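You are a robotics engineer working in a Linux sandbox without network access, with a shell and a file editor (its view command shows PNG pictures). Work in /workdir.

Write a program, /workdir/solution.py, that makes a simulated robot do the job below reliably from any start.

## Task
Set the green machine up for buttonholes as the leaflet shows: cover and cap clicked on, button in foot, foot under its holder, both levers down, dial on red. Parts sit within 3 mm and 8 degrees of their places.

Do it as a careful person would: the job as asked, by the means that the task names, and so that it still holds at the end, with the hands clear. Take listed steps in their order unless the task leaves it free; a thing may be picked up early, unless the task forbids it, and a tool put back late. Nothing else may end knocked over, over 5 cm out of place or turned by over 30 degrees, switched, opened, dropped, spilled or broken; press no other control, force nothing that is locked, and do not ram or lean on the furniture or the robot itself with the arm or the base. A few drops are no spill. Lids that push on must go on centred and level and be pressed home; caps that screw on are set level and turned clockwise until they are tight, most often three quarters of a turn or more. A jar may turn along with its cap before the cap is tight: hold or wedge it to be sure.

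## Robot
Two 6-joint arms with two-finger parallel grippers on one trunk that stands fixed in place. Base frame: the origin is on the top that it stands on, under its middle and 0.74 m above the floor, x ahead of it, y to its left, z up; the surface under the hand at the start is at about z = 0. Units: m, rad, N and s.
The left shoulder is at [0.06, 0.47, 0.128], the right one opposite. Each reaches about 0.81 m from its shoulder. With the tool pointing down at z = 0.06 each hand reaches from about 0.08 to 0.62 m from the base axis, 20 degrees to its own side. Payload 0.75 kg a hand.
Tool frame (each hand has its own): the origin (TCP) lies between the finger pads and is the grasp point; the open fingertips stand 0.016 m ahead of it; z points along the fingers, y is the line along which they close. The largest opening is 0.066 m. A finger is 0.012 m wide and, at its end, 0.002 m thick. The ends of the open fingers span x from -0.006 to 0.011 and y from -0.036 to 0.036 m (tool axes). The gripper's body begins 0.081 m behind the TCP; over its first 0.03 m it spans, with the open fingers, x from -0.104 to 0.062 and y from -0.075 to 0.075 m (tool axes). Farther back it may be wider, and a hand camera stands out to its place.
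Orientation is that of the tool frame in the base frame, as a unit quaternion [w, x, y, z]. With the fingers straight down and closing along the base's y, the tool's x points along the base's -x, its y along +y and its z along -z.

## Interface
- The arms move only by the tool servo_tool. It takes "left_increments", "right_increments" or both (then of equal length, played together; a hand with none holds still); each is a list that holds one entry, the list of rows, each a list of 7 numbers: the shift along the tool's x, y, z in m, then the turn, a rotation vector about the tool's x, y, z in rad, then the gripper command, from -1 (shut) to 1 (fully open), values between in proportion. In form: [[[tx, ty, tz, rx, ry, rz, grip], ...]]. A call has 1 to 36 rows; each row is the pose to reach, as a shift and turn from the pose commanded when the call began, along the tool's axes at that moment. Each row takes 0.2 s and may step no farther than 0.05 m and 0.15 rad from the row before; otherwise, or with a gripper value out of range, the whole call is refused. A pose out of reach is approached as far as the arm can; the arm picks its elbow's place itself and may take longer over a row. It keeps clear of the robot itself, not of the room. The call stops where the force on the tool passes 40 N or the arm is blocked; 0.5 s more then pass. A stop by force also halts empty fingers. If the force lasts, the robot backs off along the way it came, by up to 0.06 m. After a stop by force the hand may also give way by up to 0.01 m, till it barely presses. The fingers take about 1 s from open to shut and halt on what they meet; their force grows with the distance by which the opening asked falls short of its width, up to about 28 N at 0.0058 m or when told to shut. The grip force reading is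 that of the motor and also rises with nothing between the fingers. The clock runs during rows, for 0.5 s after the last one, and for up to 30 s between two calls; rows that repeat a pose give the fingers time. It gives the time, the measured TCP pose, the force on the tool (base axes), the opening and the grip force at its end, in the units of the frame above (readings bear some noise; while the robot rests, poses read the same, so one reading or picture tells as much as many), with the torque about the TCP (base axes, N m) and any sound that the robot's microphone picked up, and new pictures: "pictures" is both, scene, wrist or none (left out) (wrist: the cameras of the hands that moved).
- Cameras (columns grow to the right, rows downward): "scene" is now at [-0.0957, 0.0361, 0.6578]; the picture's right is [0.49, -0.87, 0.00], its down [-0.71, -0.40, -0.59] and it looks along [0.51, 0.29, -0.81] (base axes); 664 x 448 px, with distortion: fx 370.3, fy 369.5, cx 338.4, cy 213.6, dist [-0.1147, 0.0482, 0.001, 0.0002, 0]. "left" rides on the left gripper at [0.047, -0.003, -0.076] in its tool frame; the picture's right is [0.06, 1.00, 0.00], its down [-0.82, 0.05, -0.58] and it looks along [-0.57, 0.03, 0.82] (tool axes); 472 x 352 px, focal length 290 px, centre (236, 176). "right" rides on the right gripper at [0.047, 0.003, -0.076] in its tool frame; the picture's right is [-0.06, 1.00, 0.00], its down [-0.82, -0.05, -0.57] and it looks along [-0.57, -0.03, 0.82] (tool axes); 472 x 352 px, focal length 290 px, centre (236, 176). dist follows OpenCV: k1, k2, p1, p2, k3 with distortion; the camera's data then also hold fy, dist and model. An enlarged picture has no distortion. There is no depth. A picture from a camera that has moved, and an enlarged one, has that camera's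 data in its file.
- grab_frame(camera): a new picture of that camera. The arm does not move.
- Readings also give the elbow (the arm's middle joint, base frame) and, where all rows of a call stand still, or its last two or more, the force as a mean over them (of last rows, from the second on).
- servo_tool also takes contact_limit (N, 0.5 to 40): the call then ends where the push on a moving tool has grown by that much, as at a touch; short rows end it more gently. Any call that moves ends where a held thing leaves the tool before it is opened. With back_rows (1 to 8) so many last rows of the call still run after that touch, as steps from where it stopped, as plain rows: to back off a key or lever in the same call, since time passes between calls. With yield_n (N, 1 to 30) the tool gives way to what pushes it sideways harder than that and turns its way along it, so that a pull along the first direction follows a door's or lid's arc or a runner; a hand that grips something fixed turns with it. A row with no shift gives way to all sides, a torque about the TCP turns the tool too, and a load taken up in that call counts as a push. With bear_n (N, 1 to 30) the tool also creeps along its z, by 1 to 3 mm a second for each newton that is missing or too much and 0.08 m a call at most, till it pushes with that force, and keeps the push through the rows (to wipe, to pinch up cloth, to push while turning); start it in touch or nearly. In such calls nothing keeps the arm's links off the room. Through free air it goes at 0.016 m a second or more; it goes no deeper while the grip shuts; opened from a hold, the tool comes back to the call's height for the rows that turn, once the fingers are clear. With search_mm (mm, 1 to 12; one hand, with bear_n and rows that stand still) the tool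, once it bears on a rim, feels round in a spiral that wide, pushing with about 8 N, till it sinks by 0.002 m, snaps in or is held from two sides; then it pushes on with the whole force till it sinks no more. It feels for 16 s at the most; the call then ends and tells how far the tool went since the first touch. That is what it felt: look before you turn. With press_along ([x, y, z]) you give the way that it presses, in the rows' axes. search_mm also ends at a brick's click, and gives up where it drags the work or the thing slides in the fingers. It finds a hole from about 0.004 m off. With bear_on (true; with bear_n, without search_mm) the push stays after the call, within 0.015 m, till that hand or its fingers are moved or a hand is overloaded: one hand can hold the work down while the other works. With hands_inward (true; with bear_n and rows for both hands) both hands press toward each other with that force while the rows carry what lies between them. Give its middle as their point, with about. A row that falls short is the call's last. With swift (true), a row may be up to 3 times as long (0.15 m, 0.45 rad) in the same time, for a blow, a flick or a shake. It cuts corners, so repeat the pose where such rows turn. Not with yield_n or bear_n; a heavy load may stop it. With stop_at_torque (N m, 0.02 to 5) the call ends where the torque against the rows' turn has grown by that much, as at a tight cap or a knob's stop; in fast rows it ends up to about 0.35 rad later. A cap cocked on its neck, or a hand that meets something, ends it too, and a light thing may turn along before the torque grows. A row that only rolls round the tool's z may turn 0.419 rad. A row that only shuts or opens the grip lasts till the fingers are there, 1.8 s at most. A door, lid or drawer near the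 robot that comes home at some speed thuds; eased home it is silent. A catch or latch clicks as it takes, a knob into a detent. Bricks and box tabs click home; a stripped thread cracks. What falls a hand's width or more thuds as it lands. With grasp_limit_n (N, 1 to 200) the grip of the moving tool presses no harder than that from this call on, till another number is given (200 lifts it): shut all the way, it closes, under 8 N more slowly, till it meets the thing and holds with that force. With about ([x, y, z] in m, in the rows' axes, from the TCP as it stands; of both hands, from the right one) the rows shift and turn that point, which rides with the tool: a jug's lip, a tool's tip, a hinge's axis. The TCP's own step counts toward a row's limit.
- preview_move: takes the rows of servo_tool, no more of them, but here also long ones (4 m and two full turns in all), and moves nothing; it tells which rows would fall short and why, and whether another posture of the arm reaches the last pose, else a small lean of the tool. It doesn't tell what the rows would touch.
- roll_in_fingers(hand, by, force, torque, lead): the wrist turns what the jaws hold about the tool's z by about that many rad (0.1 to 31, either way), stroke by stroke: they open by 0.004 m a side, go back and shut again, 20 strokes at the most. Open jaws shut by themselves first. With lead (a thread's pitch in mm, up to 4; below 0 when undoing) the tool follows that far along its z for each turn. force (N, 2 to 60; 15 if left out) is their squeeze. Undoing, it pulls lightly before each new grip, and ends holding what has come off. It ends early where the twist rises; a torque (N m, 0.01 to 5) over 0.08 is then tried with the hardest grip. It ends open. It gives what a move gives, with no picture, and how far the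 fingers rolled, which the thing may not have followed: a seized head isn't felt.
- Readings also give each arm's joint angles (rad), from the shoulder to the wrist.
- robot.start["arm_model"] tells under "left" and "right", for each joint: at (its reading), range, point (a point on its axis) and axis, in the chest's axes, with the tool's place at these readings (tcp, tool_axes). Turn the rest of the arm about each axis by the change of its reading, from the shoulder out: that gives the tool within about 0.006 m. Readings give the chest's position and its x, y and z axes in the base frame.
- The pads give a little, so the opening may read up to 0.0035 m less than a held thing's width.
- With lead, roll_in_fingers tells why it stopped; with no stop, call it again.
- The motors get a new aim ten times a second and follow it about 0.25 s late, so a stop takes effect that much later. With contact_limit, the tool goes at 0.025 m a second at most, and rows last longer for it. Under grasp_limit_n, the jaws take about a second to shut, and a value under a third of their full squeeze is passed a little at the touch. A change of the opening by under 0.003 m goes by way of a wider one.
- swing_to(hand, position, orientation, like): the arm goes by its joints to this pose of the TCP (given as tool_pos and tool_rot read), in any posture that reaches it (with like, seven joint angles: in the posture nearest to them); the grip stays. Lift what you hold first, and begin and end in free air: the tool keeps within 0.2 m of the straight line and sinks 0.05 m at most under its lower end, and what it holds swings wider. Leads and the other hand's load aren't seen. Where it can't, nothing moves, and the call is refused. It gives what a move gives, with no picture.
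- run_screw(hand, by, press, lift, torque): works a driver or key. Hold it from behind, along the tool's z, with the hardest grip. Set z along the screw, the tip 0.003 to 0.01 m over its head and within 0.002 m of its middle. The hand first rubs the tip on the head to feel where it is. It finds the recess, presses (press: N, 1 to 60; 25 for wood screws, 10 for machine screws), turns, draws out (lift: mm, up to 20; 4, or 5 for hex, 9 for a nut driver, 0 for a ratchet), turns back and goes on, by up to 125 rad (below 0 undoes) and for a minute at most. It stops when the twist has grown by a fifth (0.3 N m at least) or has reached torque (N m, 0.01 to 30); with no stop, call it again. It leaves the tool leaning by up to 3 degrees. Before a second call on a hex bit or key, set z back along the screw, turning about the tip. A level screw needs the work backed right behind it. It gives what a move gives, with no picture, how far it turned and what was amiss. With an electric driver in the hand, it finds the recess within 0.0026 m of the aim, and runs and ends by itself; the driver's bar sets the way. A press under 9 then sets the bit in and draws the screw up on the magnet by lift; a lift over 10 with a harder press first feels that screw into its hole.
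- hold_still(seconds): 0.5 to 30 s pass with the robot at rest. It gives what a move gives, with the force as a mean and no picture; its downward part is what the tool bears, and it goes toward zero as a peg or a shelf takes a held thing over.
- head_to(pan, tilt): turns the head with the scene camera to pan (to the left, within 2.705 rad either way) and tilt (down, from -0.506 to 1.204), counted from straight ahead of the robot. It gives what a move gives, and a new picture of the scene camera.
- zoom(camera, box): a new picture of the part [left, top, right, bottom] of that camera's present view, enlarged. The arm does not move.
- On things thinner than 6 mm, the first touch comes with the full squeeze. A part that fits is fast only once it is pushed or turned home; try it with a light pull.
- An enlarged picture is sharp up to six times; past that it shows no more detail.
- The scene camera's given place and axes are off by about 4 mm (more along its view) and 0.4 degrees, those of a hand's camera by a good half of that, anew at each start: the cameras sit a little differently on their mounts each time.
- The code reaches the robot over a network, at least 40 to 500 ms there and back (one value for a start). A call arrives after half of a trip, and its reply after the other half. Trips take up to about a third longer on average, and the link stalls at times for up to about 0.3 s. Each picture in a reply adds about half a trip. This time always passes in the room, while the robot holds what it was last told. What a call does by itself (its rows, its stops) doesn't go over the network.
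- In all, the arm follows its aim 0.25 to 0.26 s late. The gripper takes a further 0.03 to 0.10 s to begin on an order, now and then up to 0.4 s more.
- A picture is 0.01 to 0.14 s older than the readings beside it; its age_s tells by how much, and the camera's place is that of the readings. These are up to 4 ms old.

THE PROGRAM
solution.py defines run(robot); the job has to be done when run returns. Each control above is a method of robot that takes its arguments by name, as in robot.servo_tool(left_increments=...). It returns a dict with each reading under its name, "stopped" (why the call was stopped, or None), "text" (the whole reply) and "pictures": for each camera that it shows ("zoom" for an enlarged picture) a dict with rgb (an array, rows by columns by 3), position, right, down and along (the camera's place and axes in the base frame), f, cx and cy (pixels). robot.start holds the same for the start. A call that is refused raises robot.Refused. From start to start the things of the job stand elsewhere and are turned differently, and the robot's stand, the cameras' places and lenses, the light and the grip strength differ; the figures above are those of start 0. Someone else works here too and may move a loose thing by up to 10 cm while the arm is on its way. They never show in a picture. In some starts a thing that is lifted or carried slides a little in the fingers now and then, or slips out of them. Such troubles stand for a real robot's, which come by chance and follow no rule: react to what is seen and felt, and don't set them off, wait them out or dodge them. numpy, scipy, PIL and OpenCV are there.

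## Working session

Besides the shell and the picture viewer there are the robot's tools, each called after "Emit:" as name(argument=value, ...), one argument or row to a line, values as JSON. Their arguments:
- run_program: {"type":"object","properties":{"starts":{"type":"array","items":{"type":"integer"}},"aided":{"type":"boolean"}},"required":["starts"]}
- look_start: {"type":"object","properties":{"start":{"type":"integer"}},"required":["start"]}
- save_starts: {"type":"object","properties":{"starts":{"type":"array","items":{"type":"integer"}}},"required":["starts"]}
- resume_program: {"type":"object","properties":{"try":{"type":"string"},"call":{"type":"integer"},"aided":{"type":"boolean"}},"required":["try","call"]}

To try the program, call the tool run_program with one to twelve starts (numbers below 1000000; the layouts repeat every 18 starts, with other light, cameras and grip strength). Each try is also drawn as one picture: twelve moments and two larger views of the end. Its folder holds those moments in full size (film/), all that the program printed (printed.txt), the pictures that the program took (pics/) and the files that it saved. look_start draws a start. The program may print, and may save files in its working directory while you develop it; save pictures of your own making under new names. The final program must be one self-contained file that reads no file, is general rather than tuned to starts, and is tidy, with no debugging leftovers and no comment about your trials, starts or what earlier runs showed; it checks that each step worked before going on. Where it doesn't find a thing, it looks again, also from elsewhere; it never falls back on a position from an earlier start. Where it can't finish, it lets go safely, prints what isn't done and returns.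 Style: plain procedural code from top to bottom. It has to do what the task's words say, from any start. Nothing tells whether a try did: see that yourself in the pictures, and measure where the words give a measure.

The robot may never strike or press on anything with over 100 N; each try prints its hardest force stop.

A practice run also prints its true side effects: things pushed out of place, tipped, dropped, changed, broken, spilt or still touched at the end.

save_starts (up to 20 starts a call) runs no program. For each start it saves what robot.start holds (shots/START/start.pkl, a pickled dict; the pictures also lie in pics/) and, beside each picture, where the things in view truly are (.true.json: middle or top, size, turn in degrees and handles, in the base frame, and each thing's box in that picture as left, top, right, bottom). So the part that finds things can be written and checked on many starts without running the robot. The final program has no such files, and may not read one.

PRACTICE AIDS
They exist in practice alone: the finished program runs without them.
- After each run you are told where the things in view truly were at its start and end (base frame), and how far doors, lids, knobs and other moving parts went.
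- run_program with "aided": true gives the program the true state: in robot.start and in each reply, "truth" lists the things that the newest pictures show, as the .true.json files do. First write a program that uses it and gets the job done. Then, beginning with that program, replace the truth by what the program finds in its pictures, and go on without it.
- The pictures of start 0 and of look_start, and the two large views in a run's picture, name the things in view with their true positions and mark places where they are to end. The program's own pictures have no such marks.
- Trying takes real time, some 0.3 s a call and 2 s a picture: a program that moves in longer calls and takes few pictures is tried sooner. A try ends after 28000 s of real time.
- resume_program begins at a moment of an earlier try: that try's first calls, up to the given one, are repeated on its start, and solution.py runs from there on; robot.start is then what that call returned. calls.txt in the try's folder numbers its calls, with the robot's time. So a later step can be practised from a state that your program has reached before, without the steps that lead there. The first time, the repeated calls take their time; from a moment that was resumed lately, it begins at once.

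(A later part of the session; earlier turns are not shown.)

```bash
cd /workdir; cat src/h_move.py
```

```text
# ---------------------------------------------------------------- moving the arms
# An arm has three sets of joint angles: the commanded ones ('aim'), those that its motors read ('q'),
# and the true ones, which lie 'off' the read ones by what its camera has found out.

robot = None
arms = {}
things = {}
sounds = []
done = []

PLAY = np.array([3, 12, 7, 3, 4, 4]) * 0.001
MOST_LAG = np.array([12, 40, 28, 20, 20, 20]) * 0.001
OFF_DOUBT = np.r_[np.array([1.2, 1.1, 1.1, 2.8, 2.2, 2.4]) * DEG, 0.005, 0.005]
MOUNT = {'left': pose(np.array([46.93, -2.88, -75.5]) * MM, np.array([-28.03, -26.43, 83.61]) * DEG),
         'right': pose(np.array([46.92, 2.83, -75.8]) * MM, np.array([-26.85, -28.50, 90.23]) * DEG)}
PARKED = np.array([0, -0.4, 1.5, 0, 1.9, 0])


class Trouble(Exception):
    """A step that did not work."""


def tool_moves(hand, q):
    """How the tool's place and turn change with each joint."""
    twists = joint_twists(hand, q)
    return np.vstack([twists[:3] + np.cross(twists[3:].T, links(hand, q)[-1][:3, 3]).T, twists[3:]])


def take_readings(reply):
    for hand, arm in arms.items():
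        if hand + '_joint angles' in reply:
            q = np.delete(reply[hand + '_joint angles'], 2) * MIRROR[hand]
            T, turn = links(hand, q)[-1], Rotation.from_quat(np.roll(reply[hand + '_tool_rot'], -1)).as_matrix()
            weights = np.repeat([10, 1.3], 3)
            moves = tool_moves(hand, q) * weights[:, None]
            miss = np.r_[reply[hand + '_tool_pos'] - T[:3, 3], turn_of(turn @ T[:3, :3].T)] * weights
            arm['q'] = q + np.linalg.solve(moves.T @ moves + np.eye(6), moves.T @ miss)
            arm['gap'] = reply[hand + '_finger_gap']
    for heard in re.findall('heard: (.*)', reply.get('text') or ''):
        sounds.extend(re.findall('[a-z]+', heard))
    return reply


def sag(q):
    """How far the read angles hang from the commanded ones under the arm's weight, and how its friction grows with it."""
    lever = 0.61 * np.sin(q[1] + ELBOW_SET) + 0.39 * np.sin(q[1] + q[2])
    lever += 0.09 * (np.sin(q[1] + q[2]) * np.cos(q[4]) + np.cos(q[1] + q[2]) * np.cos(q[3]) * np.sin(q[4]))
    return np.array([0, 25 * lever - 3, 2, 0, 1, 0]) * 0.001, np.array([1, 0.33 + abs(lever), 1, 1, 1, 1])


def lag_of(hand):
    """How far friction holds the read angles back now."""
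    hang, growth = sag(arms[hand]['q'])
    return (arms[hand]['q'] - arms[hand]['aim'] - hang) / growth


def aim_for(q, lag):
    hang, growth = sag(q)
    return q - hang - growth * lag


def true_joints(hand, q=None):
    return np.r_[arms[hand]['q'] if q is None else q, 0, 0] + arms[hand]['off']


def tool_pose(hand):
    return links(hand, true_joints(hand))[-1]


def solve(hand, T, spare=0.05):
    """The read angles at which the tool truly has this pose; None if they are out of range."""
    off = arms[hand]['off']
    q = joints_for(hand, shifted(T, -np.r_[off[6:], 0]))
    if q is not None:
        q = q - off[:6]
        if (q > JOINT_LOW + spare).all() and (q < JOINT_HIGH - spare).all() and q[4] > 0.3 and abs(q[3]) < 2.7:
            return q
    return None


def command(hand, aims):
    """Sends the commanded angles row by row. Tells whether the arm was stopped."""
    arm = arms[hand]
    aims = [a + (b - a) * (k + 1) / count for a, b in zip([arm['aim']] + aims, aims)
            for count in [steps_between(hand, a, b, 0.043)] for k in range(count)]
    while aims:
        start, rows = inv(links(hand, arm['aim'])[-1]), []
        for aim in aims[:36]:
            step = start @ links(hand, aim)[-1]
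            rows.append([*step[:3, 3].tolist(), *turn_of(step).tolist(), float(arm['grip'])])
            if np.linalg.norm(rows[-1][3:6]) > 2.6:
                break
        reply = take_readings(robot.servo_tool(**{hand + '_increments': [rows]}))
        arm['aim'], aims = aims[len(rows) - 1], aims[len(rows):]
        stopped = reply['stopped'] or 'out of reach' in reply['text']
        if stopped:
            aim_anew(hand)
        if arm['load'] and arm['grip'] == -1 and arm['gap'] < max(arm['width'] - 0.006, 0.002):
            name = arm['load']
            if arm['gap'] > 0.002:
                arm['width'] = arm['gap'] + 0.001
                raise Trouble('the %s slid through the fingers' % name)
            arm['load'] = None
            del things[name]
            raise Trouble('the %s slipped out of the fingers' % name)
        if stopped:
            return True
    return False


def aim_anew(hand):
    """After a stop the commanded pose is not known; this commands the arm to where it is."""
    arm = arms[hand]
    arm['aim'] = aim_for(arm['q'], 0)
    T = links(hand, arm['aim'])[-1]
    try:
        take_readings(robot.swing_to(hand=hand, position=T[:3, 3].tolist(), like=np.insert(arm['aim'] * MIRROR[hand], 2, 0).tolist(),
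                                     orientation=np.roll(Rotation.from_matrix(T[:3, :3]).as_quat(), 1).tolist()))
    except robot.Refused:
        arm['aim'] = arm['q']


def follow(hand, path, learn=True):
    """Leads the read angles along a path; each joint's command runs ahead by what its friction holds it back."""
    arm = arms[hand]
    lag = lag_of(hand)
    turned_at, before, way, aims = arm['q'].copy(), arm['q'], np.zeros(6), []
    busy = np.abs(np.array(path) - before).max(0) > 0.0003
    for q in path:
        new_way = np.where(busy & (np.abs(q - before) > 1e-6), np.sign(q - before), way)
        turned_at = np.where(new_way != way, before, turned_at)
        new_lag = np.where(new_way > 0, arm['behind'], np.where(new_way < 0, arm['ahead'], lag))
        if not aims and np.abs(new_lag - lag).max() > 0.003:
            aims.append(aim_for(before, new_lag))
        before, way, lag = q, new_way, new_lag
        aims.append(aim_for(q, lag))
    stopped = command(hand, aims + aims[-1:])
    if learn and not stopped:
        stuck = (arm['q'] - turned_at) * way < 0.0004
        seen = np.clip(lag_of(hand) - 0.15 * PLAY * way * stuck, -MOST_LAG, MOST_LAG)
        arm['behind'] = np.where(way > 0, seen, np.where(way < 0, np.minimum(arm['behind'], seen - 0.5 * PLAY), arm['behind']))
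        arm['ahead'] = np.where(way < 0, seen, np.where(way > 0, np.maximum(arm['ahead'], seen + 0.5 * PLAY), arm['ahead']))
    return stopped


def gap_between(A, B):
    """How far two poses are apart: distance and angle."""
    return np.linalg.norm(A[:3, 3] - B[:3, 3]), np.linalg.norm(turn_of(inv(A) @ B))


def line_to(hand, T, step, start=None):
    """The read angles along a straight line of the tool; None if a part of it is out of range."""
    start = tool_pose(hand) if start is None else start
    far, angle = gap_between(start, T)
    count, turn = int(max(far / step, angle / (4 * step), 0.01)) + 1, turn_of(T @ inv(start))
    path = [solve(hand, shifted(turned(start, turn * k, start[:3, 3]), (T - start)[:3, 3] * k), 0.02) for k in np.arange(count + 1) / count]
    if any(q is None for q in path) or np.abs(np.diff(path, axis=0)).max() > 0.5:
        return None
    return path[1:]


def glide(hand, T, speed=0.05, learn=True):
    path = line_to(hand, T, speed * 0.2)
    if path is None:
        raise Trouble('a straight move is out of reach')
    return follow(hand, path, learn)


def trim(hand, T, point):
    """Corrects a small sideways miss of a point of the tool with the joints that have least friction."""
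    arm, now = arms[hand], tool_pose(hand)
    weights, costs = np.array([5, 5, 0.5, 0.1, 0.1, 0.15]), np.array([0.6, 30, 30, 0.15, 0.15, 0.15])
    moves = tool_moves(hand, true_joints(hand))
    moves[:3] += np.cross(moves[3:].T, now[:3, :3] @ point).T
    moves *= weights[:, None]
    miss = np.r_[apply(T - now, point), turn_of(T @ inv(now))] * weights
    step = np.linalg.solve(moves.T @ moves + np.diag(costs ** 2), moves.T @ miss)
    way, lag, before = np.sign(step) * (np.abs(step) > 0.0005), lag_of(hand), arm['q']
    slack = lag - np.where(way > 0, np.minimum(arm['behind'], lag), np.where(way < 0, np.maximum(arm['ahead'], lag), lag))
    command(hand, [arm['aim'] + step * np.abs(way) + slack] * 4)
    seen = np.clip(lag_of(hand) - 0.2 * PLAY * way * ((arm['q'] - before) * way < 0.0004), -MOST_LAG, MOST_LAG)
    arm['behind'] = np.where(way > 0, 0.4 * arm['behind'] + 0.6 * seen, arm['behind'])
    arm['ahead'] = np.where(way < 0, 0.4 * arm['ahead'] + 0.6 * seen, arm['ahead'])


def settle(hand, T, within=0.0006, point=TIP, height=0.0015):
    """Brings a point of the tool to its place in free air and corrects what the soft joints leave."""
    for k in range(6):
        miss = apply(T - tool_pose(hand), point)
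        if k < 3 and (np.hypot(*miss[:2]) > 0.003 or abs(miss[2]) > height or gap_between(tool_pose(hand), T)[1] > 1.5 * DEG):
            if glide(hand, T):
                raise Trouble('the hand met something')
        elif within < np.hypot(*miss[:2]) < 0.005:
            trim(hand, T, point)
        else:
            break


def dip_step(hand, point, depth):
    """The turn of the shoulder alone that lowers a point of the tool by depth, and how far it takes it sideways."""
    twist = joint_twists(hand, true_joints(hand))[:, 1]
    motion = twist[:3] + np.cross(twist[3:], apply(tool_pose(hand), point))
    return np.eye(6)[1] * depth / -motion[2], motion * (1, 1, 0) * depth / -motion[2]


def dip(hand, depth, point=TIP):
    """Lowers or raises the tool a little with one joint, which keeps its line best."""
    step, count = dip_step(hand, point, depth)[0], int(abs(depth) / 0.002) + 1
    return follow(hand, [arms[hand]['q'] + step * (k + 1) / count for k in range(count)], learn=False)


def relax(hand):
    """Takes back what the commands run ahead of joints that something holds up."""
    lag = lag_of(hand)
    if (np.abs(lag) > 2.2 * PLAY).any():
        command(hand, [aim_for(arms[hand]['q'], np.clip(lag, -0.7 * PLAY, 0.7 * PLAY))] * 2)


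def rise(hand, height):
    """Lifts the tool straight off what it touches."""
    goal = apply(tool_pose(hand), TIP)[2] + height
    for _ in range(3):
        if (rest := goal - apply(tool_pose(hand), TIP)[2]) > 0.3 * height:
            dip(hand, -rest - 0.001)


def come_down(hand, T, above, within, point=TIP):
    """Brings the tool exactly over a pose that may be in touch with something, and from there down to it."""
    settle(hand, shifted(T, above * Z - dip_step(hand, point, above)[1]), within, point)
    dip(hand, apply(tool_pose(hand) - T, point)[2], point)
    for _ in range(2):
        if (rest := apply(tool_pose(hand) - T, point)[2]) > 0.0007:
            command(hand, [arms[hand]['aim'] + dip_step(hand, point, min(rest, 0.002))[0]] * 2)


def set_gap(hand, gap):
    arms[hand]['grip'] = float(np.clip(2 * gap / WIDEST - 1, -1, 1))
    command(hand, [arms[hand]['aim']])


# ---------------------------------------------------------------- finding a free way

def hand_balls(hand, gap=None):
    arm = arms[hand]
    rows = [BODY, finger_balls(arm['gap'] if gap is None else gap)]
    return np.vstack(rows + ([moved_balls(arm['hold'], part_balls(arm['load']))] if arm['load'] else []))


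def obstacles(but=()):
    held = [arm['load'] for arm in arms.values()]
    return [(SHAPES[name], T) for name, T in things.items() if name not in but and name not in held]


def off_segment(points, a, b):
    share = np.clip((points - a) @ (b - a) / ((b - a) @ (b - a)), 0, 1)
    return np.linalg.norm(points - a - np.outer(share, b - a), axis=1)


def room_at(hand, q, balls, around_it, table=0.0):
    """How far each ball of the hand, and last the arm as a whole, is from anything else.
    The wrist also has to keep off the line above the shoulder, where the arm would change its posture."""
    frames = links(hand, true_joints(hand, q))
    shoulder, elbow, wrist = (frames[k][:3, 3] for k in (1, 2, 4))
    balls = moved_balls(frames[-1], balls)
    arm = arm_balls(hand, true_joints(hand, q))
    room = room_for(np.vstack([balls, arm[3:]]), around_it, table)
    body = balls[balls[:, 3] < 0.03]
    own = min((off_segment(body[:, :3], shoulder, elbow) - body[:, 3]).min() - 0.03,
              (off_segment(body[:, :3], elbow, wrist + 0.2 * (elbow - wrist)) - body[:, 3]).min() - 0.02,
              (wrist - shoulder) @ frames[0][:3, 0] - 0.055,
              (np.linalg.norm(apply(links(hand, q)[-1], GUARD[:, :3]) - SHOULDER[hand] + 0.09 * Z, axis=1) - GUARD[:, 3]).min())
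    return np.r_[room[:len(balls)], min(room[len(balls):].min(), own)]


def steps_between(hand, a, b, step):
    middle = links(hand, (a + b) / 2)[-1]
    far, angle = np.add(gap_between(links(hand, a)[-1], middle), gap_between(middle, links(hand, b)[-1]))
    return int(max(far / step, angle / (3.3 * step), np.abs(b - a).max() / (4 * step))) + 1


def route(hand, goal, margin, effort):
    """Waypoints of joint angles that lead to the goal clear of everything; None if so many random tries find none."""
    start, balls, around_it = arms[hand]['q'], hand_balls(hand), obstacles()
    ends = [(links(hand, q)[-1], room_at(hand, q, balls, around_it).min()) for q in (start, goal)]

    def free(a, b):
        count = steps_between(hand, a, b, 0.015)
        for k in sorted(range(1, count + 1), key=lambda k: -(k & -k)):
            q = a + (b - a) * k / count
            T = links(hand, q)[-1]
            need = min([margin] + [room - 0.002 + 0.12 * np.dot(gap_between(T, end), (1, 0.15)) for end, room in ends])
            if room_at(hand, q, balls, around_it).min() < need:
                return False
        return True

    def retreats(end):
        T, ways = links(hand, true_joints(hand, end))[-1], [[end]]
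        for direction in (Z, -T[:3, 2], unit(Z - T[:3, 2])):
            way = [end]
            for far in (0.03, 0.06, 0.1, 0.15, 0.21):
                q = solve(hand, shifted(T, far * direction))
                if q is None or np.abs(q - way[-1]).max() > 0.8 or not free(way[-1], q):
                    break
                way = way + [q]
                ways.append(way)
        drawn_in = np.r_[end[0], PARKED[1:5], end[5]]
        return ways + [way + [drawn_in] for way in sorted(ways, key=len)[-2:] if free(way[-1], drawn_in)]

    def shortened(way):
        short = []
        while len(way) > 1:
            way = way[next((i for i in range(len(way) - 1, 1, -1) if free(way[0], way[i])), 1):]
            short.append(way[0])
        return short

    if free(start, goal):
        return [goal]
    trees, chance = [retreats(start), retreats(goal)], np.random.default_rng(0)
    for out, back in sorted(((a, b) for a in trees[0] for b in trees[1]), key=lambda pair: len(pair[0] + pair[1]))[1:]:
        if free(out[-1], back[-1]):
            return shortened(out + back[::-1])
    low, high = np.minimum(start, goal), np.maximum(start, goal)
    for k in range(effort):
        wide = 0.3 + k / 600
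        q = chance.uniform(np.maximum(low - wide, np.maximum(JOINT_LOW + 0.05, [-9, -9, 0.5, -2.7, 0.3, -9])), np.minimum(high + wide, JOINT_HIGH - 0.05))
        mine, other = (min(tree, key=lambda way: np.abs(way[-1] - q).sum()) for tree in (trees[k % 2], trees[1 - k % 2]))
        q = mine[-1] + (q - mine[-1]) * min(1, chance.choice([0.15, 0.4, 1.0]) / np.abs(q - mine[-1]).max())
        if free(mine[-1], q):
            trees[k % 2].append(mine + [q])
            if free(q, other[-1]):
                return shortened((mine + [q] + other[::-1])[::-1 if k % 2 else 1])
    return None


def travel(hand, goal):
    """Moves the arm through free air to these read angles."""
    step = 0.028 if arms[hand]['load'] else 0.036
    way = route(hand, goal, 0.022, 300) or route(hand, goal, 0.012, 600) or route(hand, goal, 0.006, 1500)
    if way is None:
        raise Trouble('no free way for the %s arm' % hand)
    way = [arms[hand]['q']] + way
    marks = np.cumsum([0] + [steps_between(hand, a, b, step) for a, b in zip(way, way[1:])])
    shares = np.r_[0.4, np.arange(1.1, marks[-1] - 1.2), marks[-1] - 0.7, marks[-1] - 0.2, marks[-1]] if marks[-1] > 2 else np.arange(1, 4) * marks[-1] / 3
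    if follow(hand, list(np.array([np.interp(shares, marks, angles) for angles in np.transpose(way)]).T)):
        raise Trouble('the %s arm was stopped on its way' % hand)
    if np.abs(arms[hand]['q'] - goal).max() > 0.08:
        aim_anew(hand)
        raise Trouble('the %s arm fell short of its goal' % hand)


def park(hand):
    if np.abs(arms[hand]['q'] - PARKED).max() > 0.1:
        travel(hand, PARKED)


def go(hand, T):
    """Moves the tool through free air to a pose, once the other arm is out of the way."""
    other, goal = OTHER[hand], solve(hand, T, 0.02)
    if goal is None:
        raise Trouble('a pose is out of reach')
    if abs(tool_pose(other)[1, 3]) < 0.3 or abs(links(other, arms[other]['q'])[4][1, 3]) < 0.3:
        park(other)
    travel(hand, goal)
```

```bash
cd /workdir; cat src/i_look.py src/j_plan.py
```

```text
# ---------------------------------------------------------------- looking

def aim_view(hand, view):
    arm = arms[hand]
    view['camera'] = tool_pose(hand) @ arm['mount']
    view['screens'] = obstacles(('stands', 'others'))
    if arm['load']:
        view['screens'].append((SHAPES[arm['load']], tool_pose(hand) @ arm['hold']))


def hand_view(hand, picture=None):
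    """A picture of the hand's camera, with the fingers masked."""
    view = make_view(picture or take_readings(robot.grab_frame(camera=hand))['pictures'][hand], np.eye(4))
    aim_view(hand, view)
    view['mask'] = covered(view, [(fingers(arms[hand]['gap']), tool_pose(hand))])
    return view


def start_up(given):
    """Takes the first readings and finds how each hand's camera sits, from the fingers that it sees."""
    global robot
    robot = given
    things.clear()
    things['stands'] = np.eye(4)
    done.clear()
    for hand in OTHER:
        arms[hand] = {'off': np.zeros(8), 'behind': -PLAY, 'ahead': PLAY, 'load': None}
    take_readings(robot.start)
    for hand, arm in arms.items():
        arm.update(aim=arm['q'], seen_at=arm['q'], grip=min(1.0, 2 * arm['gap'] / WIDEST - 1), mount=MOUNT[hand])
        view = make_view(robot.start['pictures'].get(hand) or robot.grab_frame(camera=hand)['pictures'][hand], MOUNT[hand])
        T, met = fit(view, fingers(arm['gap']), np.eye(4), freedoms(MOUNT[hand][:3, 3], 0.002, 0.004), 14)[:2]
        if met > 0.6:
            arm['mount'] = inv(T) @ MOUNT[hand]


def sight(hand, view, name, own=np.zeros((6, 0)), least=0.5, turns=0, starts=40):
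    """Fits a thing that may be off by its own freedoms, and turned any way if turns are to be tried.
    If it shows, both its pose and the arm's true angles are put right. Gives how well it fits."""
    arm, shape, T = arms[hand], SHAPES[name], things[name]
    middle = outline(view, shape, T)[0]
    if len(middle) < 24:
        return 0.0
    drift = 0.04 + 0.12 * min(np.abs(arm['q'] - arm['seen_at']).max(), 1.0)
    root = np.linalg.cholesky(arm['doubt'] + np.diag((OFF_DOUBT * drift) ** 2))
    free = np.hstack([-np.hstack([joint_twists(hand, true_joints(hand)), np.eye(6)[:, :2]]) @ root, own])
    reach = np.clip(3 * np.linalg.norm(pixel_motion(view, middle.mean(0, keepdims=True), free)[0], 2), 10, 110)
    found, met, x, doubt = fit(view, shape, T, free, reach, spread(view, shape, T, free, starts), 4 + starts // 30)
    if turns and met > 0.2:
        T = T @ pose(turn=Z * yaw_of(inv(found) @ best_turn(view, shape, found, turns)[0]))
        found, met, x, doubt = refine([view], shape, T, free, x)
    if met >= least:
        arm.update(off=arm['off'] + root @ x[:8], doubt=root @ doubt[:8, :8] @ root.T, seen_at=arm['q'])
        things[name] = displaced(T, own @ x[8:])
        nudge(hand, things[name] @ inv(found) @ view['camera'] @ inv(arm['mount']))
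        aim_view(hand, view)
    return met


def nudge(hand, T):
    """Takes this for the tool's true pose."""
    for _ in range(2):
        now = tool_pose(hand)
        miss = np.r_[(T - now)[:3, 3], turn_of(T @ inv(now))]
        arms[hand]['off'] = arms[hand]['off'] + np.r_[np.linalg.solve(tool_moves(hand, true_joints(hand)), miss), 0, 0]


def scene_view(pan=0.45, tilt=0.98):
    picture = take_readings(robot.head_to(pan=pan, tilt=tilt))['pictures']['scene']
    return make_view(picture, camera_of(picture))


def enlarged(wide, place, f=1150):
    """The part of the scene camera's view round a place, enlarged."""
    size = np.array(wide['rgb'].shape[1::-1])
    part = np.round(size * wide['f'] / f)
    low = np.clip(project(wide, place) - part / 2, 0, size - part).astype(int)
    picture = robot.zoom(camera='scene', box=[*low.tolist(), *(low + part).astype(int).tolist()])['pictures']['zoom']
    return make_view(picture, camera_of(picture))


def table_view(wide, more=()):
    return stitched(wide, [enlarged(wide, (x, y, 0)) for x, y in ((0.12, 0.1), (0.14, 0.38), (0.38, 0.14), (0.38, 0.42))] + list(more))


def find_fixtures():
    """Finds the machine and the leaflet. Gives a sharp view of the table."""
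    for pan, tilt in ((0.45, 0.98), (0.3, 0.85), (0.6, 0.8)):
        wide = scene_view(pan, tilt)
        machine, met = seek_fixture(wide, 'machine', (0.2, 0.46), (-0.1, 0.21))
        if met > 0.45:
            break
    else:
        raise Trouble('the machine was not found')
    view = table_view(wide, [enlarged(wide, apply(machine, (0.06, -0.075, 0.15)), 950)])
    things['machine'] = fit(cropped(view, SHAPES['machine'], machine, 30), SHAPES['machine'], machine, level_freedoms(machine, 0.004, 0.02), 16)[0]
    things['others'] = things['machine']
    for name in CONTROLS:
        set_control(name, 0)
    wide.update(mask=covered(wide, [(SHAPES['machine'], things['machine'])], 2), cache={})
    leaflet, met = seek_fixture(wide, 'leaflet', (0.45, 0.71), (0.1, 0.46), LEAFLET_SLANT)
    if met > 0.45:
        things['leaflet'] = leaflet
    return view


def loose_parts():
    return [name for name in PARTS if name not in done and name not in [arm['load'] for arm in arms.values()]]


def stands_on(upper, lower):
    return upper != lower and distances(SHAPES[lower], apply(inv(things[lower]), things[upper][None, :3, 3] + 0.001 * Z))[0] < 0.004


def find_parts(view, names, allowed=on_table):
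    """Seeks these parts all over a view."""
    for name in names:
        T, met = seek(view, name, {other: T for other, T in things.items() if other not in ('stands', 'others')}, allowed)
        if met > SURE.get(name, 0.47):
            things[name] = T
    for name in names:
        if name in things and 'cover' in things and things[name][2, 3] < MM and stands_on(name, 'cover'):
            things[name] = pose(on_level(view, project(view, things[name][:3, 3]), 2.5 * MM), things[name][:3, :3])
    on_rest = [name for name in LEVELS if name in things and abs(things[name][2, 3] - 14 * MM) < MM]
    if set(on_rest) & set(names):
        if len(on_rest) == 2:
            x, y, _ = (things['felt'] - things['button'])[:3, 3]
            things['rest'] = pose(turn=Z * np.arctan2(-x, y))
        if 'rest' in things:
            things['rest'] = pose(things[on_rest[0]][:3, 3], things['rest'][:3, :3]) @ pose((0, 0.0623 * (on_rest[0] == 'button'), -14 * MM))


def look_at_machine(hand, place, heading, lean):
    """Takes the tool to a pose by the machine (mm, degrees) if it can. Gives the view and whether the machine showed in it."""
    T = things['machine'] @ pose(np.array(place) * MM, tool_axes(heading * DEG, lean * DEG))
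    q = solve(hand, T)
    if q is None or room_at(hand, q, hand_balls(hand), obstacles()).min() < 0.01:
        return None, False
    go(hand, T)
    view = hand_view(hand)
    return view, sight(hand, view, 'machine', least=0.58, starts=180) >= 0.58


def get_bearings(hand):
    """Finds out how the arm's true angles lie off the read ones, by looking at the machine."""
    lookouts = {'left': [((-75, 45, 150), 140, -25), ((-45, 70, 200), -55, 20), ((-75, -10, 140), 180, -40)],
                'right': [((-85, -190, 200), -140, -35), ((-70, -170, 270), 50, 20), ((20, -170, 310), -135, -25)]}
    seen = set()
    arms[hand]['doubt'] = np.diag(OFF_DOUBT ** 2)
    for lookout in lookouts[hand] * 2:
        if len(seen) < 2 and lookout not in seen and look_at_machine(hand, *lookout)[1]:
            seen.add(lookout)
    if not seen:
        raise Trouble('the %s hand did not see the machine' % hand)


def search():
    """Seeks the parts whose places are not known with the hand's camera, behind the machine and all over the table."""
    for lookout in (((116, 88, 300), -45, 15), ((150, 40, 330), -70, 25), ((0, 130, 250), -20, 0), ((0, 300, 250), 0, 0),
                    ((-90, 60, 250), -60, 0), ((-130, 230, 250), -90, 0), ((-70, 400, 250), 30, 0)):
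        if missing := [name for name in loose_parts() if name not in things]:
            view = look_at_machine('left', *lookout)[0]
            if view:
                find_parts(view, missing)


def gone(view, name):
    """Whether the view shows that a part no longer stands where it did."""
    shape, T = SHAPES[name], things[name]
    part = {**cropped(view, shape, T, 30), 'screens': obstacles(('stands', 'others'))}
    return T[2, 3] < 0.03 and shown(part, shape, T) > 0.6 and fit(part, shape, T, level_freedoms(T, 0.004, 0.03), 12, tries=2)[1] < 0.48


def survey():
    """Looks whether the loose parts stand where they did, and seeks those that do not."""
    for hand in OTHER:
        park(hand)
    view = table_view(scene_view())
    for name in loose_parts():
        if name in things and gone(view, name):
            del things[name]
    find_parts(view, [name for name in loose_parts() if name not in things])
    search()


# ---------------------------------------------------------------- choosing grips and places

# Where the fingertips take a part, and how wide it is there (mm).
GRIPS = {'basket': ((0, 0, 8), 35), 'bobbin': ((0, 0, 8.5), 20), 'cover': ((-16.2, 0, 5.5), 26.2), 'cam': ((0, 0, 8.5), 35.4),
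         'spindle': ((0, 0, 14), 26), 'felt': ((0, 0, -0.5), 28), 'reel': ((0, 0, 36), 29.4), 'cap': ((0, 0, 6), 16.2),
         'foot': ((-57, 0, 3.5), 21), 'button': ((0, 0, 0.8), 20)}
SIDES, ENDS, ALL_ROUND = (0, 180), (90, 270), range(0, 360, 20)
OTHER_GRIPS = {'foot': [(SIDES, (-18, 0, 0.8), 21), (SIDES, (26, 0, 0.8), 21), (ENDS, (-57.2, 0, 3.5), 16.3), (ENDS, (62.7, 0, 3.7), 5.5)],
               'cover': [(ENDS, (-16.2, 0, 5), 5.7)], 'spindle': [(ALL_ROUND, (0, 0, 72), 5.4)]}
KEYED = ('basket', 'cover', 'cam', 'foot')
FLAT_SIDED = ('cover', 'foot')

# A part's place on the machine (the button's on the foot), the heights above it at which it enters and is let go, and from where it comes (mm).
SEATS = {'basket': ((0, 0, FLOOR), 4.4, 0, (-15, 0, 42)), 'bobbin': ((0, 0, FLOOR + 1.5), 12.5, 5.5, (-15, 0, 42)),
         'cover': ((0, 0, BED - 2.6), 2.7, 0, (-25, 0, 22)), 'cam': ((45.2, -96.1, TOP + 0.3), 10, 0, (0, 0, 30)),
         'spindle': ((47, -190, TOP - 12.5), 12.5, 0, (0, 0, 35)), 'felt': ((47, -190, TOP + 8.1), 69.4, 0, (0, 0, 90)),
         'reel': ((47, -190, TOP + 12.1), 65.4, 0, (0, 0, 85)), 'cap': ((47, -190, TOP + 66.1), 11.4, 0, (0, 0, 32)),
         'foot': ((71.9, 0, BED), 0.5, 0.8, (0, 65, 5)), 'button': ((49.5, 0, 2.9), 3.9, 9, (0, 15, 28))}

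# The hands, headings and leans with which a part can be put on the machine, the best first.
AT_WELL = [('left', 180, -35), ('left', 180, -30), ('left', 180, -40)]
ON_TOP = [('right', heading, lean) for lean in (-25, -32) for heading in (-135, -150, -120, -165, -105, 180, -90)]
PLACINGS = {'basket': AT_WELL, 'bobbin': AT_WELL, 'cover': AT_WELL, 'foot': [('left', 180, -42), ('left', 180, -47)],
            'cam': [('left', heading, lean) for lean in (-35, -42) for heading in (120, 135, 105, 150, 90, 165, 75)] + ON_TOP,
            'spindle': ON_TOP, 'felt': ON_TOP, 'reel': ON_TOP, 'cap': ON_TOP,
            'button': [('left', heading, lean) for lean in (-35, -32, -29, -26) for heading in (60, 65, 70, 75, 80)]}
BENEATH = {'bobbin': ['basket'], 'felt': ['spindle'], 'button': ['foot']}
CATCHES = {'cover': 2.5, 'cap': 15}
HOVER, SPARE_GAP = 0.05, 0.013


def seat_of(name):
    return things['foot' if name == 'button' else 'machine'] @ pose(np.array(SEATS[name][0]) * MM)


def seat_ways(name):
    """The heights over its seat at which a part enters and is let go, and the way from the seat to where it comes from."""
    _, entry, release, away = SEATS[name]
    return entry * MM, release * MM, things['machine'][:3, :3] @ away * MM


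def tip_pose(point, heading, lean):
    """The tool's pose with the lowest part of the fingertips at a point (mm, degrees)."""
    tip = TIP + X * 2.5 * MM * np.clip(lean / 25, -1, 1)
    return pose(np.array(point) * MM, tool_axes(heading * DEG, lean * DEG)) @ pose(-tip)


def heading_of(T):
    return np.arctan2(-T[0, 1], T[1, 1])


def lean_of(T):
    return np.arctan2(-T[2, 0], -T[2, 2])


def backed(T, by=HOVER):
    return T @ pose(-Z * by)


def leeway(hand, poses, gaps, but=()):
    """How much more room than it needs the empty hand has at these poses; the need grows from the fingertips backward."""
    qs = [solve(hand, T, 0.1) for T in poses]
    if any(q is None or q[2] < 0.5 for q in qs) or np.abs(np.diff(qs + qs[:1], axis=0)[:-1]).max(initial=0) > 0.9:
        return -1.0
    balls, around_it = np.vstack([BODY, *map(finger_balls, np.atleast_1d(gaps))]), obstacles(but)
    need = np.r_[np.clip(0.14 * (0.01 - balls[:, 2]), 0, 0.01), 0.01]
    return min((room_at(hand, q, balls, around_it, -0.007) - need).min() for q in qs)


def pick_room(hand, name, grasp, width, but=()):
    return leeway(hand, [grasp, backed(grasp, 0.02), backed(grasp), shifted(grasp, 0.03 * Z)], (width, width + SPARE_GAP), (name, *but))


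def placings(name):
    """Those of a part's placings for which there is room now."""
    (point, width), (entry, release, away), found = GRIPS[name], seat_ways(name), []
    for hand, heading, lean in PLACINGS[name]:
        T = seat_of(name) @ tip_pose(point, heading, lean)
        poses = [shifted(T, by) for by in (Z * release, Z * max(entry, release), away)]
        found.append((min(leeway(hand, poses, (width + 4) * MM, [name] + BENEATH.get(name, [])), 0), (hand, heading, lean)))
    least = max(max(room for room, _ in found) - (0.0012 if name == 'button' else 0.004), -0.008)
    return [way for room, way in found if room >= least]


def best_pick(name, place, grips, but=()):
    """Of these grips (hand, heading on the part, lean, point, width), the best at a place; with its worth."""
    best = (-1.0, None)
    for rank, (hand, heading, lean, point, width) in enumerate(grips):
        grasp = place @ tip_pose(point, heading, lean)
        room = pick_room(hand, name, grasp, width * MM, but)
        if room > -0.001:
            q = solve(hand, grasp)
            worth = 1 + min(room, 0.004) * 150 - 0.3 * rank / len(grips) - 0.1 * abs(q[3]) - 0.04 * np.abs(q - arms[hand]['q']).sum()
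            pick = {'hand': hand, 'grasp': grasp, 'point': np.array(point) * MM, 'width': width * MM, 'grip': grips[rank]}
            best = max(best, (worth, pick), key=lambda find: find[0])
    return best


def fitting_grips(name):
    """The grips on a part with which it can be put on the machine."""
    ways = placings(name)
    if not ways:
        raise Trouble('no room to put the %s on the machine' % name)
    if name not in KEYED:
        ways = [(hand, heading, lean) for hand, lean in dict.fromkeys(way[::2] for way in ways) for heading in range(0, 360, 15)]
    return [way + GRIPS[name] for way in ways]


def free_places(name, near):
    """Poses at which a part could stand on the table, clear of the rest, the nearest to a point first."""
    places, around_it = np.mgrid[0.1:0.42:0.03, -0.15:0.46:0.03, 0:1].reshape(3, -1).T, obstacles([name])
    places = places[room_for(np.column_stack([places + 0.005 * Z, np.zeros(len(places))]), around_it, -1) > 0.045]
    for place in places[np.argsort(np.linalg.norm(places - near, axis=1))]:
        for turn in (0, -45, 45, -90, 90) if name in KEYED else (0,):
            T = pose(place, Z * turn * DEG)
            if room_for(moved_balls(T, part_balls(name)), around_it, -1).min() > 0.02:
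                yield T


def stand_for(name, hand, hold, width, then):
    """Where a part that is held so can be put down and, if grips are given, be taken again with one of them."""
    near = (0.25, 0.36, 0) if not then else (0.19, -0.03, 0) if 'right' in (hand, then[0][0]) else (0.22, 0.2, 0)
    for _, T in zip(range(120), free_places(name, near)):
        turns = [T] if name in KEYED else [T @ pose(turn=Z * a * DEG) for a in range(0, 360, 30)]
        room, T = max(((min(pick_room(hand, name, turn @ inv(hold), width), 0.002), turn) for turn in turns), key=lambda find: find[0])
        if room > 0 and (not then or best_pick(name, T, then)[0] > 0.9):
            return T
    return None


def plan_pick(name, then):
    """A grip for a part: one of the wanted ones if it can be had, else one from which they can be reached."""
    pick = best_pick(name, things[name], then)[1]
    if pick:
        return {**pick, 'fits': True}
    for headings, point, width in [(SIDES if name in FLAT_SIDED else ALL_ROUND, *GRIPS[name])] + OTHER_GRIPS.get(name, []):
        for hand in OTHER:
            grips = [(hand, heading, lean, point, width) for lean in (-12, 0, -25, 15, -38, 30) for heading in headings]
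            while pick := best_pick(name, things[name], grips)[1]:
                if stand_for(name, hand, inv(pick['grasp']) @ things[name], pick['width'], then) is not None:
                    return {**pick, 'fits': False}
                grips = [grip for grip in grips if grip[2] != pick['grip'][2]]
    return None
```

```bash
cd /workdir; cat src/k_hands.py
```

```text
# ---------------------------------------------------------------- taking a part

def part_pose(hand):
    return tool_pose(hand) @ arms[hand]['hold']


def spot(hand, name):
    """Looks at a loose part from near by and puts its pose right, also if it has been moved a little way."""
    view, before = hand_view(hand), things[name]
    if name in LEVELS and 'rest' in things:
        sight(hand, view, 'rest', level_freedoms(things['rest'], 0.003, 0.03))
    for _ in range(2):
        own = level_freedoms(things[name], 0.003, 0.06 if SYMMETRY.get(name, 1) else 0)
        if sight(hand, view, name, own, 0.5, 72 if name in ('basket', 'cam', 'bobbin', 'button') else 0) >= 0.5:
            return
        if things[name] is before:
            find_parts(view, [name], lambda places: np.linalg.norm(places - before[:3, 3], axis=1) < 0.12)
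    del things[name]
    raise Trouble('the %s is not where it was' % name)


def feel(hand, view, lost=False):
    """Finds how the part lies in the fingers, in which it may have slid or turned."""
    arm, tool = arms[hand], tool_pose(hand)
    name, T, pivot = arm['load'], tool @ arm['gripped'], apply(tool, TIP - 0.003 * Z)
    shape = SHAPES[name]
    spin = freedoms(T[:3, 3], 0, (0, 0, 0.03 if name in KEYED else 0.1 * bool(SYMMETRY[name])), T[:3, :3])
    free = np.hstack([freedoms(pivot, (0.001, 0.0005, 0.001), (0.01, 0.02, 0.005), tool[:3, :3]), spin])
    slips = [(turned(T, tool[:3, 1] * a * DEG, pivot), abs(a) / 250) for a in range(-40, 41, 5)]
    slips += [(T @ pose(-Z * far * MM), 0.03) for far in range(6, {'spindle': 70, 'reel': 20}.get(name, 0), 6)]
    found, met = fit(view, shape, T, free, 10)[:2]
    for guesses, enough in (([(T, 0)], 0.58), (slips, 0.5)):
        plain = max(shown(view, shape, found), 0.01)
        for guess, doubt in guesses if met < enough or lost else []:
            slid, better = fit(view, shape, guess, free * 3, 30, tries=2)[:2]
            better = better * min(1, shown(view, shape, slid) / plain) - doubt
            if better > max(met + 0.02, 0.48):
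                found, met = slid, better
    if met > 0.4:
        arm['hold'] = inv(tool) @ found
    if met > 0.48 and np.dot(gap_between(T, found), (1, 0.03)) > 0.003:
        arm['gripped'] = arm['hold']
    aim_view(hand, view)
    return met


def follow_part(name, grasp, before):
    """A grip that was planned for a part at another pose."""
    return things[name] @ inv(before) @ grasp if name in KEYED else shifted(grasp, (things[name] - before)[:3, 3])


def close_on(hand, name, pick, grasp, gap):
    """Goes down to a grip and shuts the fingers. Tells whether they hold the part; if not, they draw back."""
    arm = arms[hand]
    settle(hand, backed(grasp, 0.013), 0.0015)
    glide(hand, shifted(grasp, 0.004 * Z), 0.03)
    come_down(hand, grasp, 0.004, 0.001)
    relax(hand)
    hold = inv(tool_pose(hand)) @ things[name]
    set_gap(hand, 0)
    if abs(arm['gap'] - pick['width'] + 0.001) < 0.003:
        hold = shifted(hold, -Y * apply(hold, pick['point'])[1])
        arm.update(load=name, pick=pick, width=pick['width'], hold=hold, gripped=hold)
        rise(hand, 0.004)
        return True
    set_gap(hand, gap)
    rise(hand, 0.005)
    glide(hand, backed(grasp))
    return False


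def take(name, then):
    """Takes a part and lifts it. Gives the hand, and whether it holds the part with one of the wanted grips."""
    for _ in range(6):
        pick = plan_pick(name, then) or make_room(name, then)
        hand, grasp, width, planned = pick['hand'], pick['grasp'], pick['width'], things[name]
        arms[hand]['grip'] = 2 * (width + SPARE_GAP) / WIDEST - 1
        go(hand, backed(grasp))
        spot(hand, name)
        moved_to = follow_part(name, grasp, planned)
        if np.dot(gap_between(moved_to, grasp), (1, 0.05)) > 0.02 or pick_room(hand, name, moved_to, width) < -0.003:
            continue
        glide(hand, backed(moved_to, 0.022))
        spot(hand, name)
        grasp = follow_part(name, grasp, planned)
        if np.dot(gap_between(moved_to, grasp), (1, 0.05)) < 0.008 and close_on(hand, name, pick, grasp, width + SPARE_GAP):
            glide(hand, shifted(grasp, 0.03 * Z))
            feel(hand, hand_view(hand))
            return hand, pick['fits']
    raise Trouble('the %s could not be taken' % name)


def make_room(name, then):
    """Moves aside a neighbour that is in the way of every grip on a part. Gives the grip that this frees."""
    near = [other for other in loose_parts() if other in things and 0 < gap_between(things[other], things[name])[0] < 0.13]
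    for other in sorted(near, key=lambda other: gap_between(things[other], things[name])[0]):
        place = things.pop(other)
        helps = plan_pick(name, then)
        things[other] = place
        if helps and plan_pick(other, []):
            put_down(take(other, [])[0], [])
            if pick := plan_pick(name, then):
                return pick
    raise Trouble('no room to take the ' + name)


# ---------------------------------------------------------------- putting it down

def let_go(hand, wider):
    """Opens the fingers and draws them back."""
    arm = arms[hand]
    relax(hand)
    things[arm['load']] = part_pose(hand)
    set_gap(hand, arm['width'] + wider)
    arm['load'] = None
    rise(hand, 0.007)
    glide(hand, backed(tool_pose(hand), 0.038), 0.035)


def put_down(hand, then):
    """Stands the held part on the table, where it can be taken with one of those grips.
    One that has turned too far in the fingers for that is laid down as it hangs."""
    arm = arms[hand]
    name, hold = arm['load'], arm['hold']
    place = stand_for(name, hand, hold, arm['width'], then)
    if place is None:
        hold = inv(tip_pose(arm['pick']['point'] / MM, *arm['pick']['grip'][1:3]))
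        place = stand_for(name, hand, hold, arm['width'], [])
    if place is None:
        raise Trouble('no room to put the %s down' % name)

    def over(height):
        T = place @ inv(hold)
        return shifted(T, Z * (height - room_for(moved_balls(T @ arm['hold'], part_balls(name)), []).min()))

    go(hand, over(0.03))
    if hold is arm['hold'] and feel(hand, hand_view(hand)):
        hold = arm['hold']
    settle(hand, over(0.005), 0.003)
    dip(hand, apply(tool_pose(hand) - over(-0.002), TIP)[2], arm['hold'][:3, 3])
    let_go(hand, SPARE_GAP)
    things[name] = pose(things[name][:3, 3] * (1, 1, 0), Z * yaw_of(things[name]))
    spot(hand, name)


def fetch(name):
    """Takes a part so that it can be put on the machine. Gives the hand."""
    for other in loose_parts():
        if name == 'cover' and other in things and stands_on(other, name):
            put_down(take(other, [])[0], [])
    for _ in range(4):
        then = fitting_grips(name)
        hand, fits = take(name, then)
        if fits:
            return hand
        put_down(hand, then)
    raise Trouble('no fitting grip on the ' + name)


# ---------------------------------------------------------------- putting it on the machine

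def seat_for(hand):
    """The held part's seat; a round part is turned as suits the hand."""
    arm = arms[hand]
    name, seat = arm['load'], seat_of(arm['load'])
    if name in KEYED:
        return seat
    lean = lean_of(inv(arm['hold'])) / DEG
    ways = sorted((way for way in placings(name) if way[0] == hand), key=lambda way: max(abs(way[2] - lean), 1.5))
    if not ways:
        raise Trouble('no room to put the %s on the machine' % name)
    return seat @ pose(turn=Z * (ways[0][1] * DEG - heading_of(inv(arm['hold']))))


def look_round(hand):
    view = hand_view(hand)
    feel(hand, view)
    sight(hand, view, 'machine')
    if arms[hand]['load'] == 'button':
        sight(hand, view, 'foot', level_freedoms(things['foot'], 0.0008, 0.015))


def tool_at(hand, seat, by):
    """The tool's pose that holds the part so far off its seat."""
    return shifted(seat, by) @ inv(arms[hand]['hold'])


def off_seat(hand, seat):
    return (part_pose(hand) - seat)[:3, 3]


def stir(hand, seat, radius, push):
    """Leads the part round in a widening spiral while it bears down."""
    start = shifted(tool_pose(hand), -Z * push)
    start[:2, 3] += (seat - part_pose(hand))[:2, 3]
    shares = np.r_[np.linspace(0.15, 1, 24), np.linspace(0.9, 0, 8)]
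    path = [solve(hand, shifted(start, radius * share * np.array([np.cos(k * 0.8), np.sin(k * 0.8), 0])), 0) for k, share in enumerate(shares)]
    follow(hand, [q for q in path if q is not None], learn=False)


def insert(hand, seat, entry, release):
    """Leads the held part into its hole or onto its pin, and down to where it is let go."""
    name = arms[hand]['load']
    goal, deep = max(release, entry - 0.005), entry - min(0.003, entry / 2)
    glide(hand, tool_at(hand, seat, Z * max(entry + 0.009, 0.022 if name == 'basket' else 0)))
    for _ in range(4):
        glide(hand, tool_at(hand, seat, Z * (entry + 0.003)), 0.025)
        look_round(hand)
        point = arms[hand]['hold'][:3, 3]
        drift = dip_step(hand, point, off_seat(hand, seat)[2] - entry)[1]
        settle(hand, tool_at(hand, seat, Z * (entry + 0.003) - drift), 0.0005, point, 0.002)
        dip(hand, off_seat(hand, seat)[2] - goal + 0.002, point)
        if off_seat(hand, seat)[2] > deep:
            stir(hand, seat, 0.003, 0.005)
        if off_seat(hand, seat)[2] < deep:
            break
        rise(hand, 0.005)
        glide(hand, tool_at(hand, seat, Z * (entry + 0.008)), 0.025)
    else:
        raise Trouble('the %s did not go on' % name)
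    if goal > release:
        for level in np.arange(release + 0.005, goal - 0.008, 0.02)[::-1]:
            glide(hand, tool_at(hand, seat, Z * level), 0.03, False)
        glide(hand, tool_at(hand, seat, Z * (release - 0.003)), 0.03, False)


def lay(hand, seat, release, within):
    """Brings the held part just over its place, as exactly as the camera can tell."""
    name = arms[hand]['load']
    glide(hand, tool_at(hand, seat, Z * (release + 0.003)), 0.025)
    for k in range(9):
        look_round(hand)
        if name == 'button':
            seat[:3, 3] = seat_of(name)[:3, 3]
        point = arms[hand]['hold'][:3, 3]
        if k == 0:
            come_down(hand, tool_at(hand, seat, Z * release), 0.0025, 0.0005, point)
        elif np.hypot(*off_seat(hand, seat)[:2]) < within * max(1, k / 4):
            return
        else:
            settle(hand, tool_at(hand, seat, Z * release), 0.0004, point, 0.002)
    raise Trouble('the %s did not come over its place' % name)


def locate(hand, name):
    """Looks where a part that was let go on the machine truly lies, and where it should; None if it does not show."""
    view, shape, seat = hand_view(hand), SHAPES[name], things[name]
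    sight(hand, view, 'machine')
    if name == 'button':
        swivel = freedoms(apply(things['foot'], -34 * MM * X), (0.001, 0.001, 0), (0, 0, 0.07))
        sight(hand, view, 'foot', swivel, starts=80)
        seat[:3, 3] = seat_of(name)[:3, 3]
    found, met = fit(view, shape, seat, freedoms(seat[:3, 3], (0.0015, 0.0015, 0.001), (0.02, 0.02, 0.04)), 16)[:2]
    if met < 0.62:
        free = freedoms(seat[:3, 3], (0.005, 0.005, 0.003), (0.15, 0.15, 0.1))
        askew, better = fit(view, shape, seat, free, 45, spread(view, shape, seat, free, 120), 8)[:2]
        if better > max(met + 0.15, 0.58):
            found, met = askew, better
    return found if met > 0.47 else None


def seated(hand, name):
    """Whether a part sits as it should. If not, the place where it lies is noted."""
    seat = things[name]
    found = locate(hand, name)
    if found is None:
        go(hand, backed(tool_pose(hand), 0.03))
        found = locate(hand, name)
    if found is None:
        del things[name]
        raise Trouble('the %s is not on its place' % name)
    off = inv(seat) @ found
    most_far, most_turn = {'button': (1.3, 180), 'foot': ((1.7, 2.6), 2.5)}.get(name, (2.8, 7 if name in KEYED else 180))
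    if np.hypot(*off[:2, 3] / most_far) < MM and off[2, 3] < 0.004 and off[2, 2] > np.cos(6 * DEG) and abs(yaw_of(off)) <= most_turn * DEG:
        return True
    things[name] = found
    return False


def back_out(hand, seat):
    """Takes the held part off the machine the way it came."""
    name = arms[hand]['load']
    entry, _, away = seat_ways(name)
    glide(hand, shifted(tool_pose(hand), Z * max(entry + 0.003 - off_seat(hand, seat)[2], 0)), 0.03, False)
    glide(hand, tool_at(hand, seat, away) if name == 'foot' else shifted(tool_pose(hand), 0.015 * Z))


def put_on(hand, aside=0):
    """Puts the held part on its place on the machine and looks whether it sits; if not, it is taken up again."""
    arm = arms[hand]
    name, pick = arm['load'], arm['pick']
    (entry, release, away), on_top = seat_ways(name), seat_of(name)[2, 3] > 0.2
    wider = SPARE_GAP if on_top else 0.005
    for _ in range(4):
        seat = shifted(seat_for(hand), aside)
        toward = unit(tool_at(hand, seat, 0)[:3, 2] * (1, 1, 0))
        go(hand, tool_at(hand, seat, away - toward * on_top * (0.055 if name == 'cam' else 0.04)))
        look_round(hand)
        if leeway(hand, [tool_at(hand, seat, by) for by in (Z * release, away)], arm['width'], [name] + BENEATH.get(name, [])) < -0.011:
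            raise Trouble('the %s lies askew in the fingers' % name)
        try:
            if name == 'foot':
                settle(hand, tool_at(hand, seat, away * (1, 1, 0) + 0.004 * Z), 0.002)
            if name in ('foot', 'button'):
                lay(hand, seat, release, 0.001 if name == 'foot' else 0.0006)
            else:
                insert(hand, seat, entry, release)
        except Trouble:
            if arm['load']:
                back_out(hand, seat)
            raise
        grasp = tool_at(hand, seat, 0)
        let_go(hand, wider)
        things[name] = seat
        if seated(hand, name):
            return
        print('the %s does not sit right and is put on anew' % name)
        grasp = shifted(grasp, apply(things[name] - seat, pick['point']))
        if close_on(hand, name, pick, grasp, pick['width'] + wider):
            back_out(hand, seat)
            feel(hand, hand_view(hand))
        else:
            things[name] = seat
            if seated(hand, name):
                return
            break
    raise Trouble('the %s does not sit right' % name)


def shift_foot():
    """Takes up the foot, whose pin the holder has missed, and lays it a little farther to the front or to the back."""
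    arm, seat = arms['left'], seat_of('foot')
    pick = arm['pick']
    grasp, gap = seat @ tip_pose(pick['point'] / MM, *pick['grip'][1:3]), pick['width'] + 0.009
    arm['grip'] = 2 * gap / WIDEST - 1
    go('left', backed(grasp, 0.04))
    found = locate('left', 'foot')
    if found is None:
        raise Trouble('the foot is not on its place')
    things['foot'] = found
    if not close_on('left', 'foot', pick, shifted(grasp, apply(found - seat, pick['point']) * (1, 1, 0)), gap):
        raise Trouble('the foot could not be taken up again')
    back_out('left', seat)
    put_on('left', -seat[:3, 0] * np.sign(apply(inv(seat), found[:3, 3])[0] - 0.0005) * 0.001)


def clicked(since):
    """Whether a catch was heard to take since then, and not to come loose again."""
    heard = [sound for sound in sounds[since:] if sound in ('snap', 'click', 'pop')]
    return bool(heard) and heard[-1] != 'pop'


def press_home(hand, name, since):
    """Presses on the middle of a part with the fingertips till its catch takes."""
    top = apply(things[name], Z * CATCHES[name] * MM)
    T = tip_pose(top / MM, heading_of(tool_pose(hand)) / DEG, lean_of(tool_pose(hand)) / DEG)
    for _ in range(3):
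        if clicked(since):
            return
        set_gap(hand, 0.006)
        glide(hand, shifted(T, 0.014 * Z))
        settle(hand, shifted(T, 0.007 * Z), 0.001)
        for depth in (0.006, 0.013, 0.02, 0.028):
            if not clicked(since):
                glide(hand, shifted(T, -Z * depth), 0.025, False)
        glide(hand, shifted(T, 0.008 * Z), 0.025, False)
        glide(hand, backed(T, 0.04))
    if not clicked(since):
        raise Trouble('the %s did not click' % name)


def straighten_foot(hand):
    """The foot swivels under its holder at a touch. If it has, the fingertips bear on the button and lead it back."""
    for _ in range(6):
        top = apply(seat_of('button'), 5 * MM * Z)
        aside = things['machine'][:3, 1] * apply(inv(things['machine']), top)[1]
        if np.linalg.norm(aside) < 0.0018:
            return
        T = tip_pose(top / MM, heading_of(tool_pose(hand)) / DEG, lean_of(tool_pose(hand)) / DEG)
        set_gap(hand, 0.006)
        glide(hand, shifted(T, 0.012 * Z))
        settle(hand, shifted(T, 0.006 * Z), 0.001)
        dip(hand, apply(tool_pose(hand) - T, TIP)[2] + 0.004)
        start = shifted(tool_pose(hand), -0.003 * Z)
        follow(hand, line_to(hand, shifted(start, -aside - 0.001 * unit(aside)), 0.002, start) or [arms[hand]['q']], learn=False)
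        relax(hand)
        rise(hand, 0.007)
        set_gap(hand, 0.03)
        glide(hand, backed(tool_pose(hand), 0.038))
        locate(hand, 'button')
    print('the foot stands a little askew')


def add_landmark(name):
    """A part on top of the machine helps from now on to see where the machine is."""
    edges = moved(SHAPES[name]['edges'][:56 if name == 'cam' else None], inv(things['machine']) @ things[name])
    SHAPES['machine'] = {**SHAPES['machine'], 'edges': np.vstack([SHAPES['machine']['edges'], edges])}


def install(name):
    if name not in things:
        raise Trouble('the %s was not found' % name)
    hand, since = fetch(name), len(sounds)
    put_on(hand)
    if name in CATCHES:
        press_home(hand, name, since)
    if name == 'button':
        straighten_foot(hand)
    if name in ('cam', 'spindle', 'felt', 'reel'):
        add_landmark(name)
```

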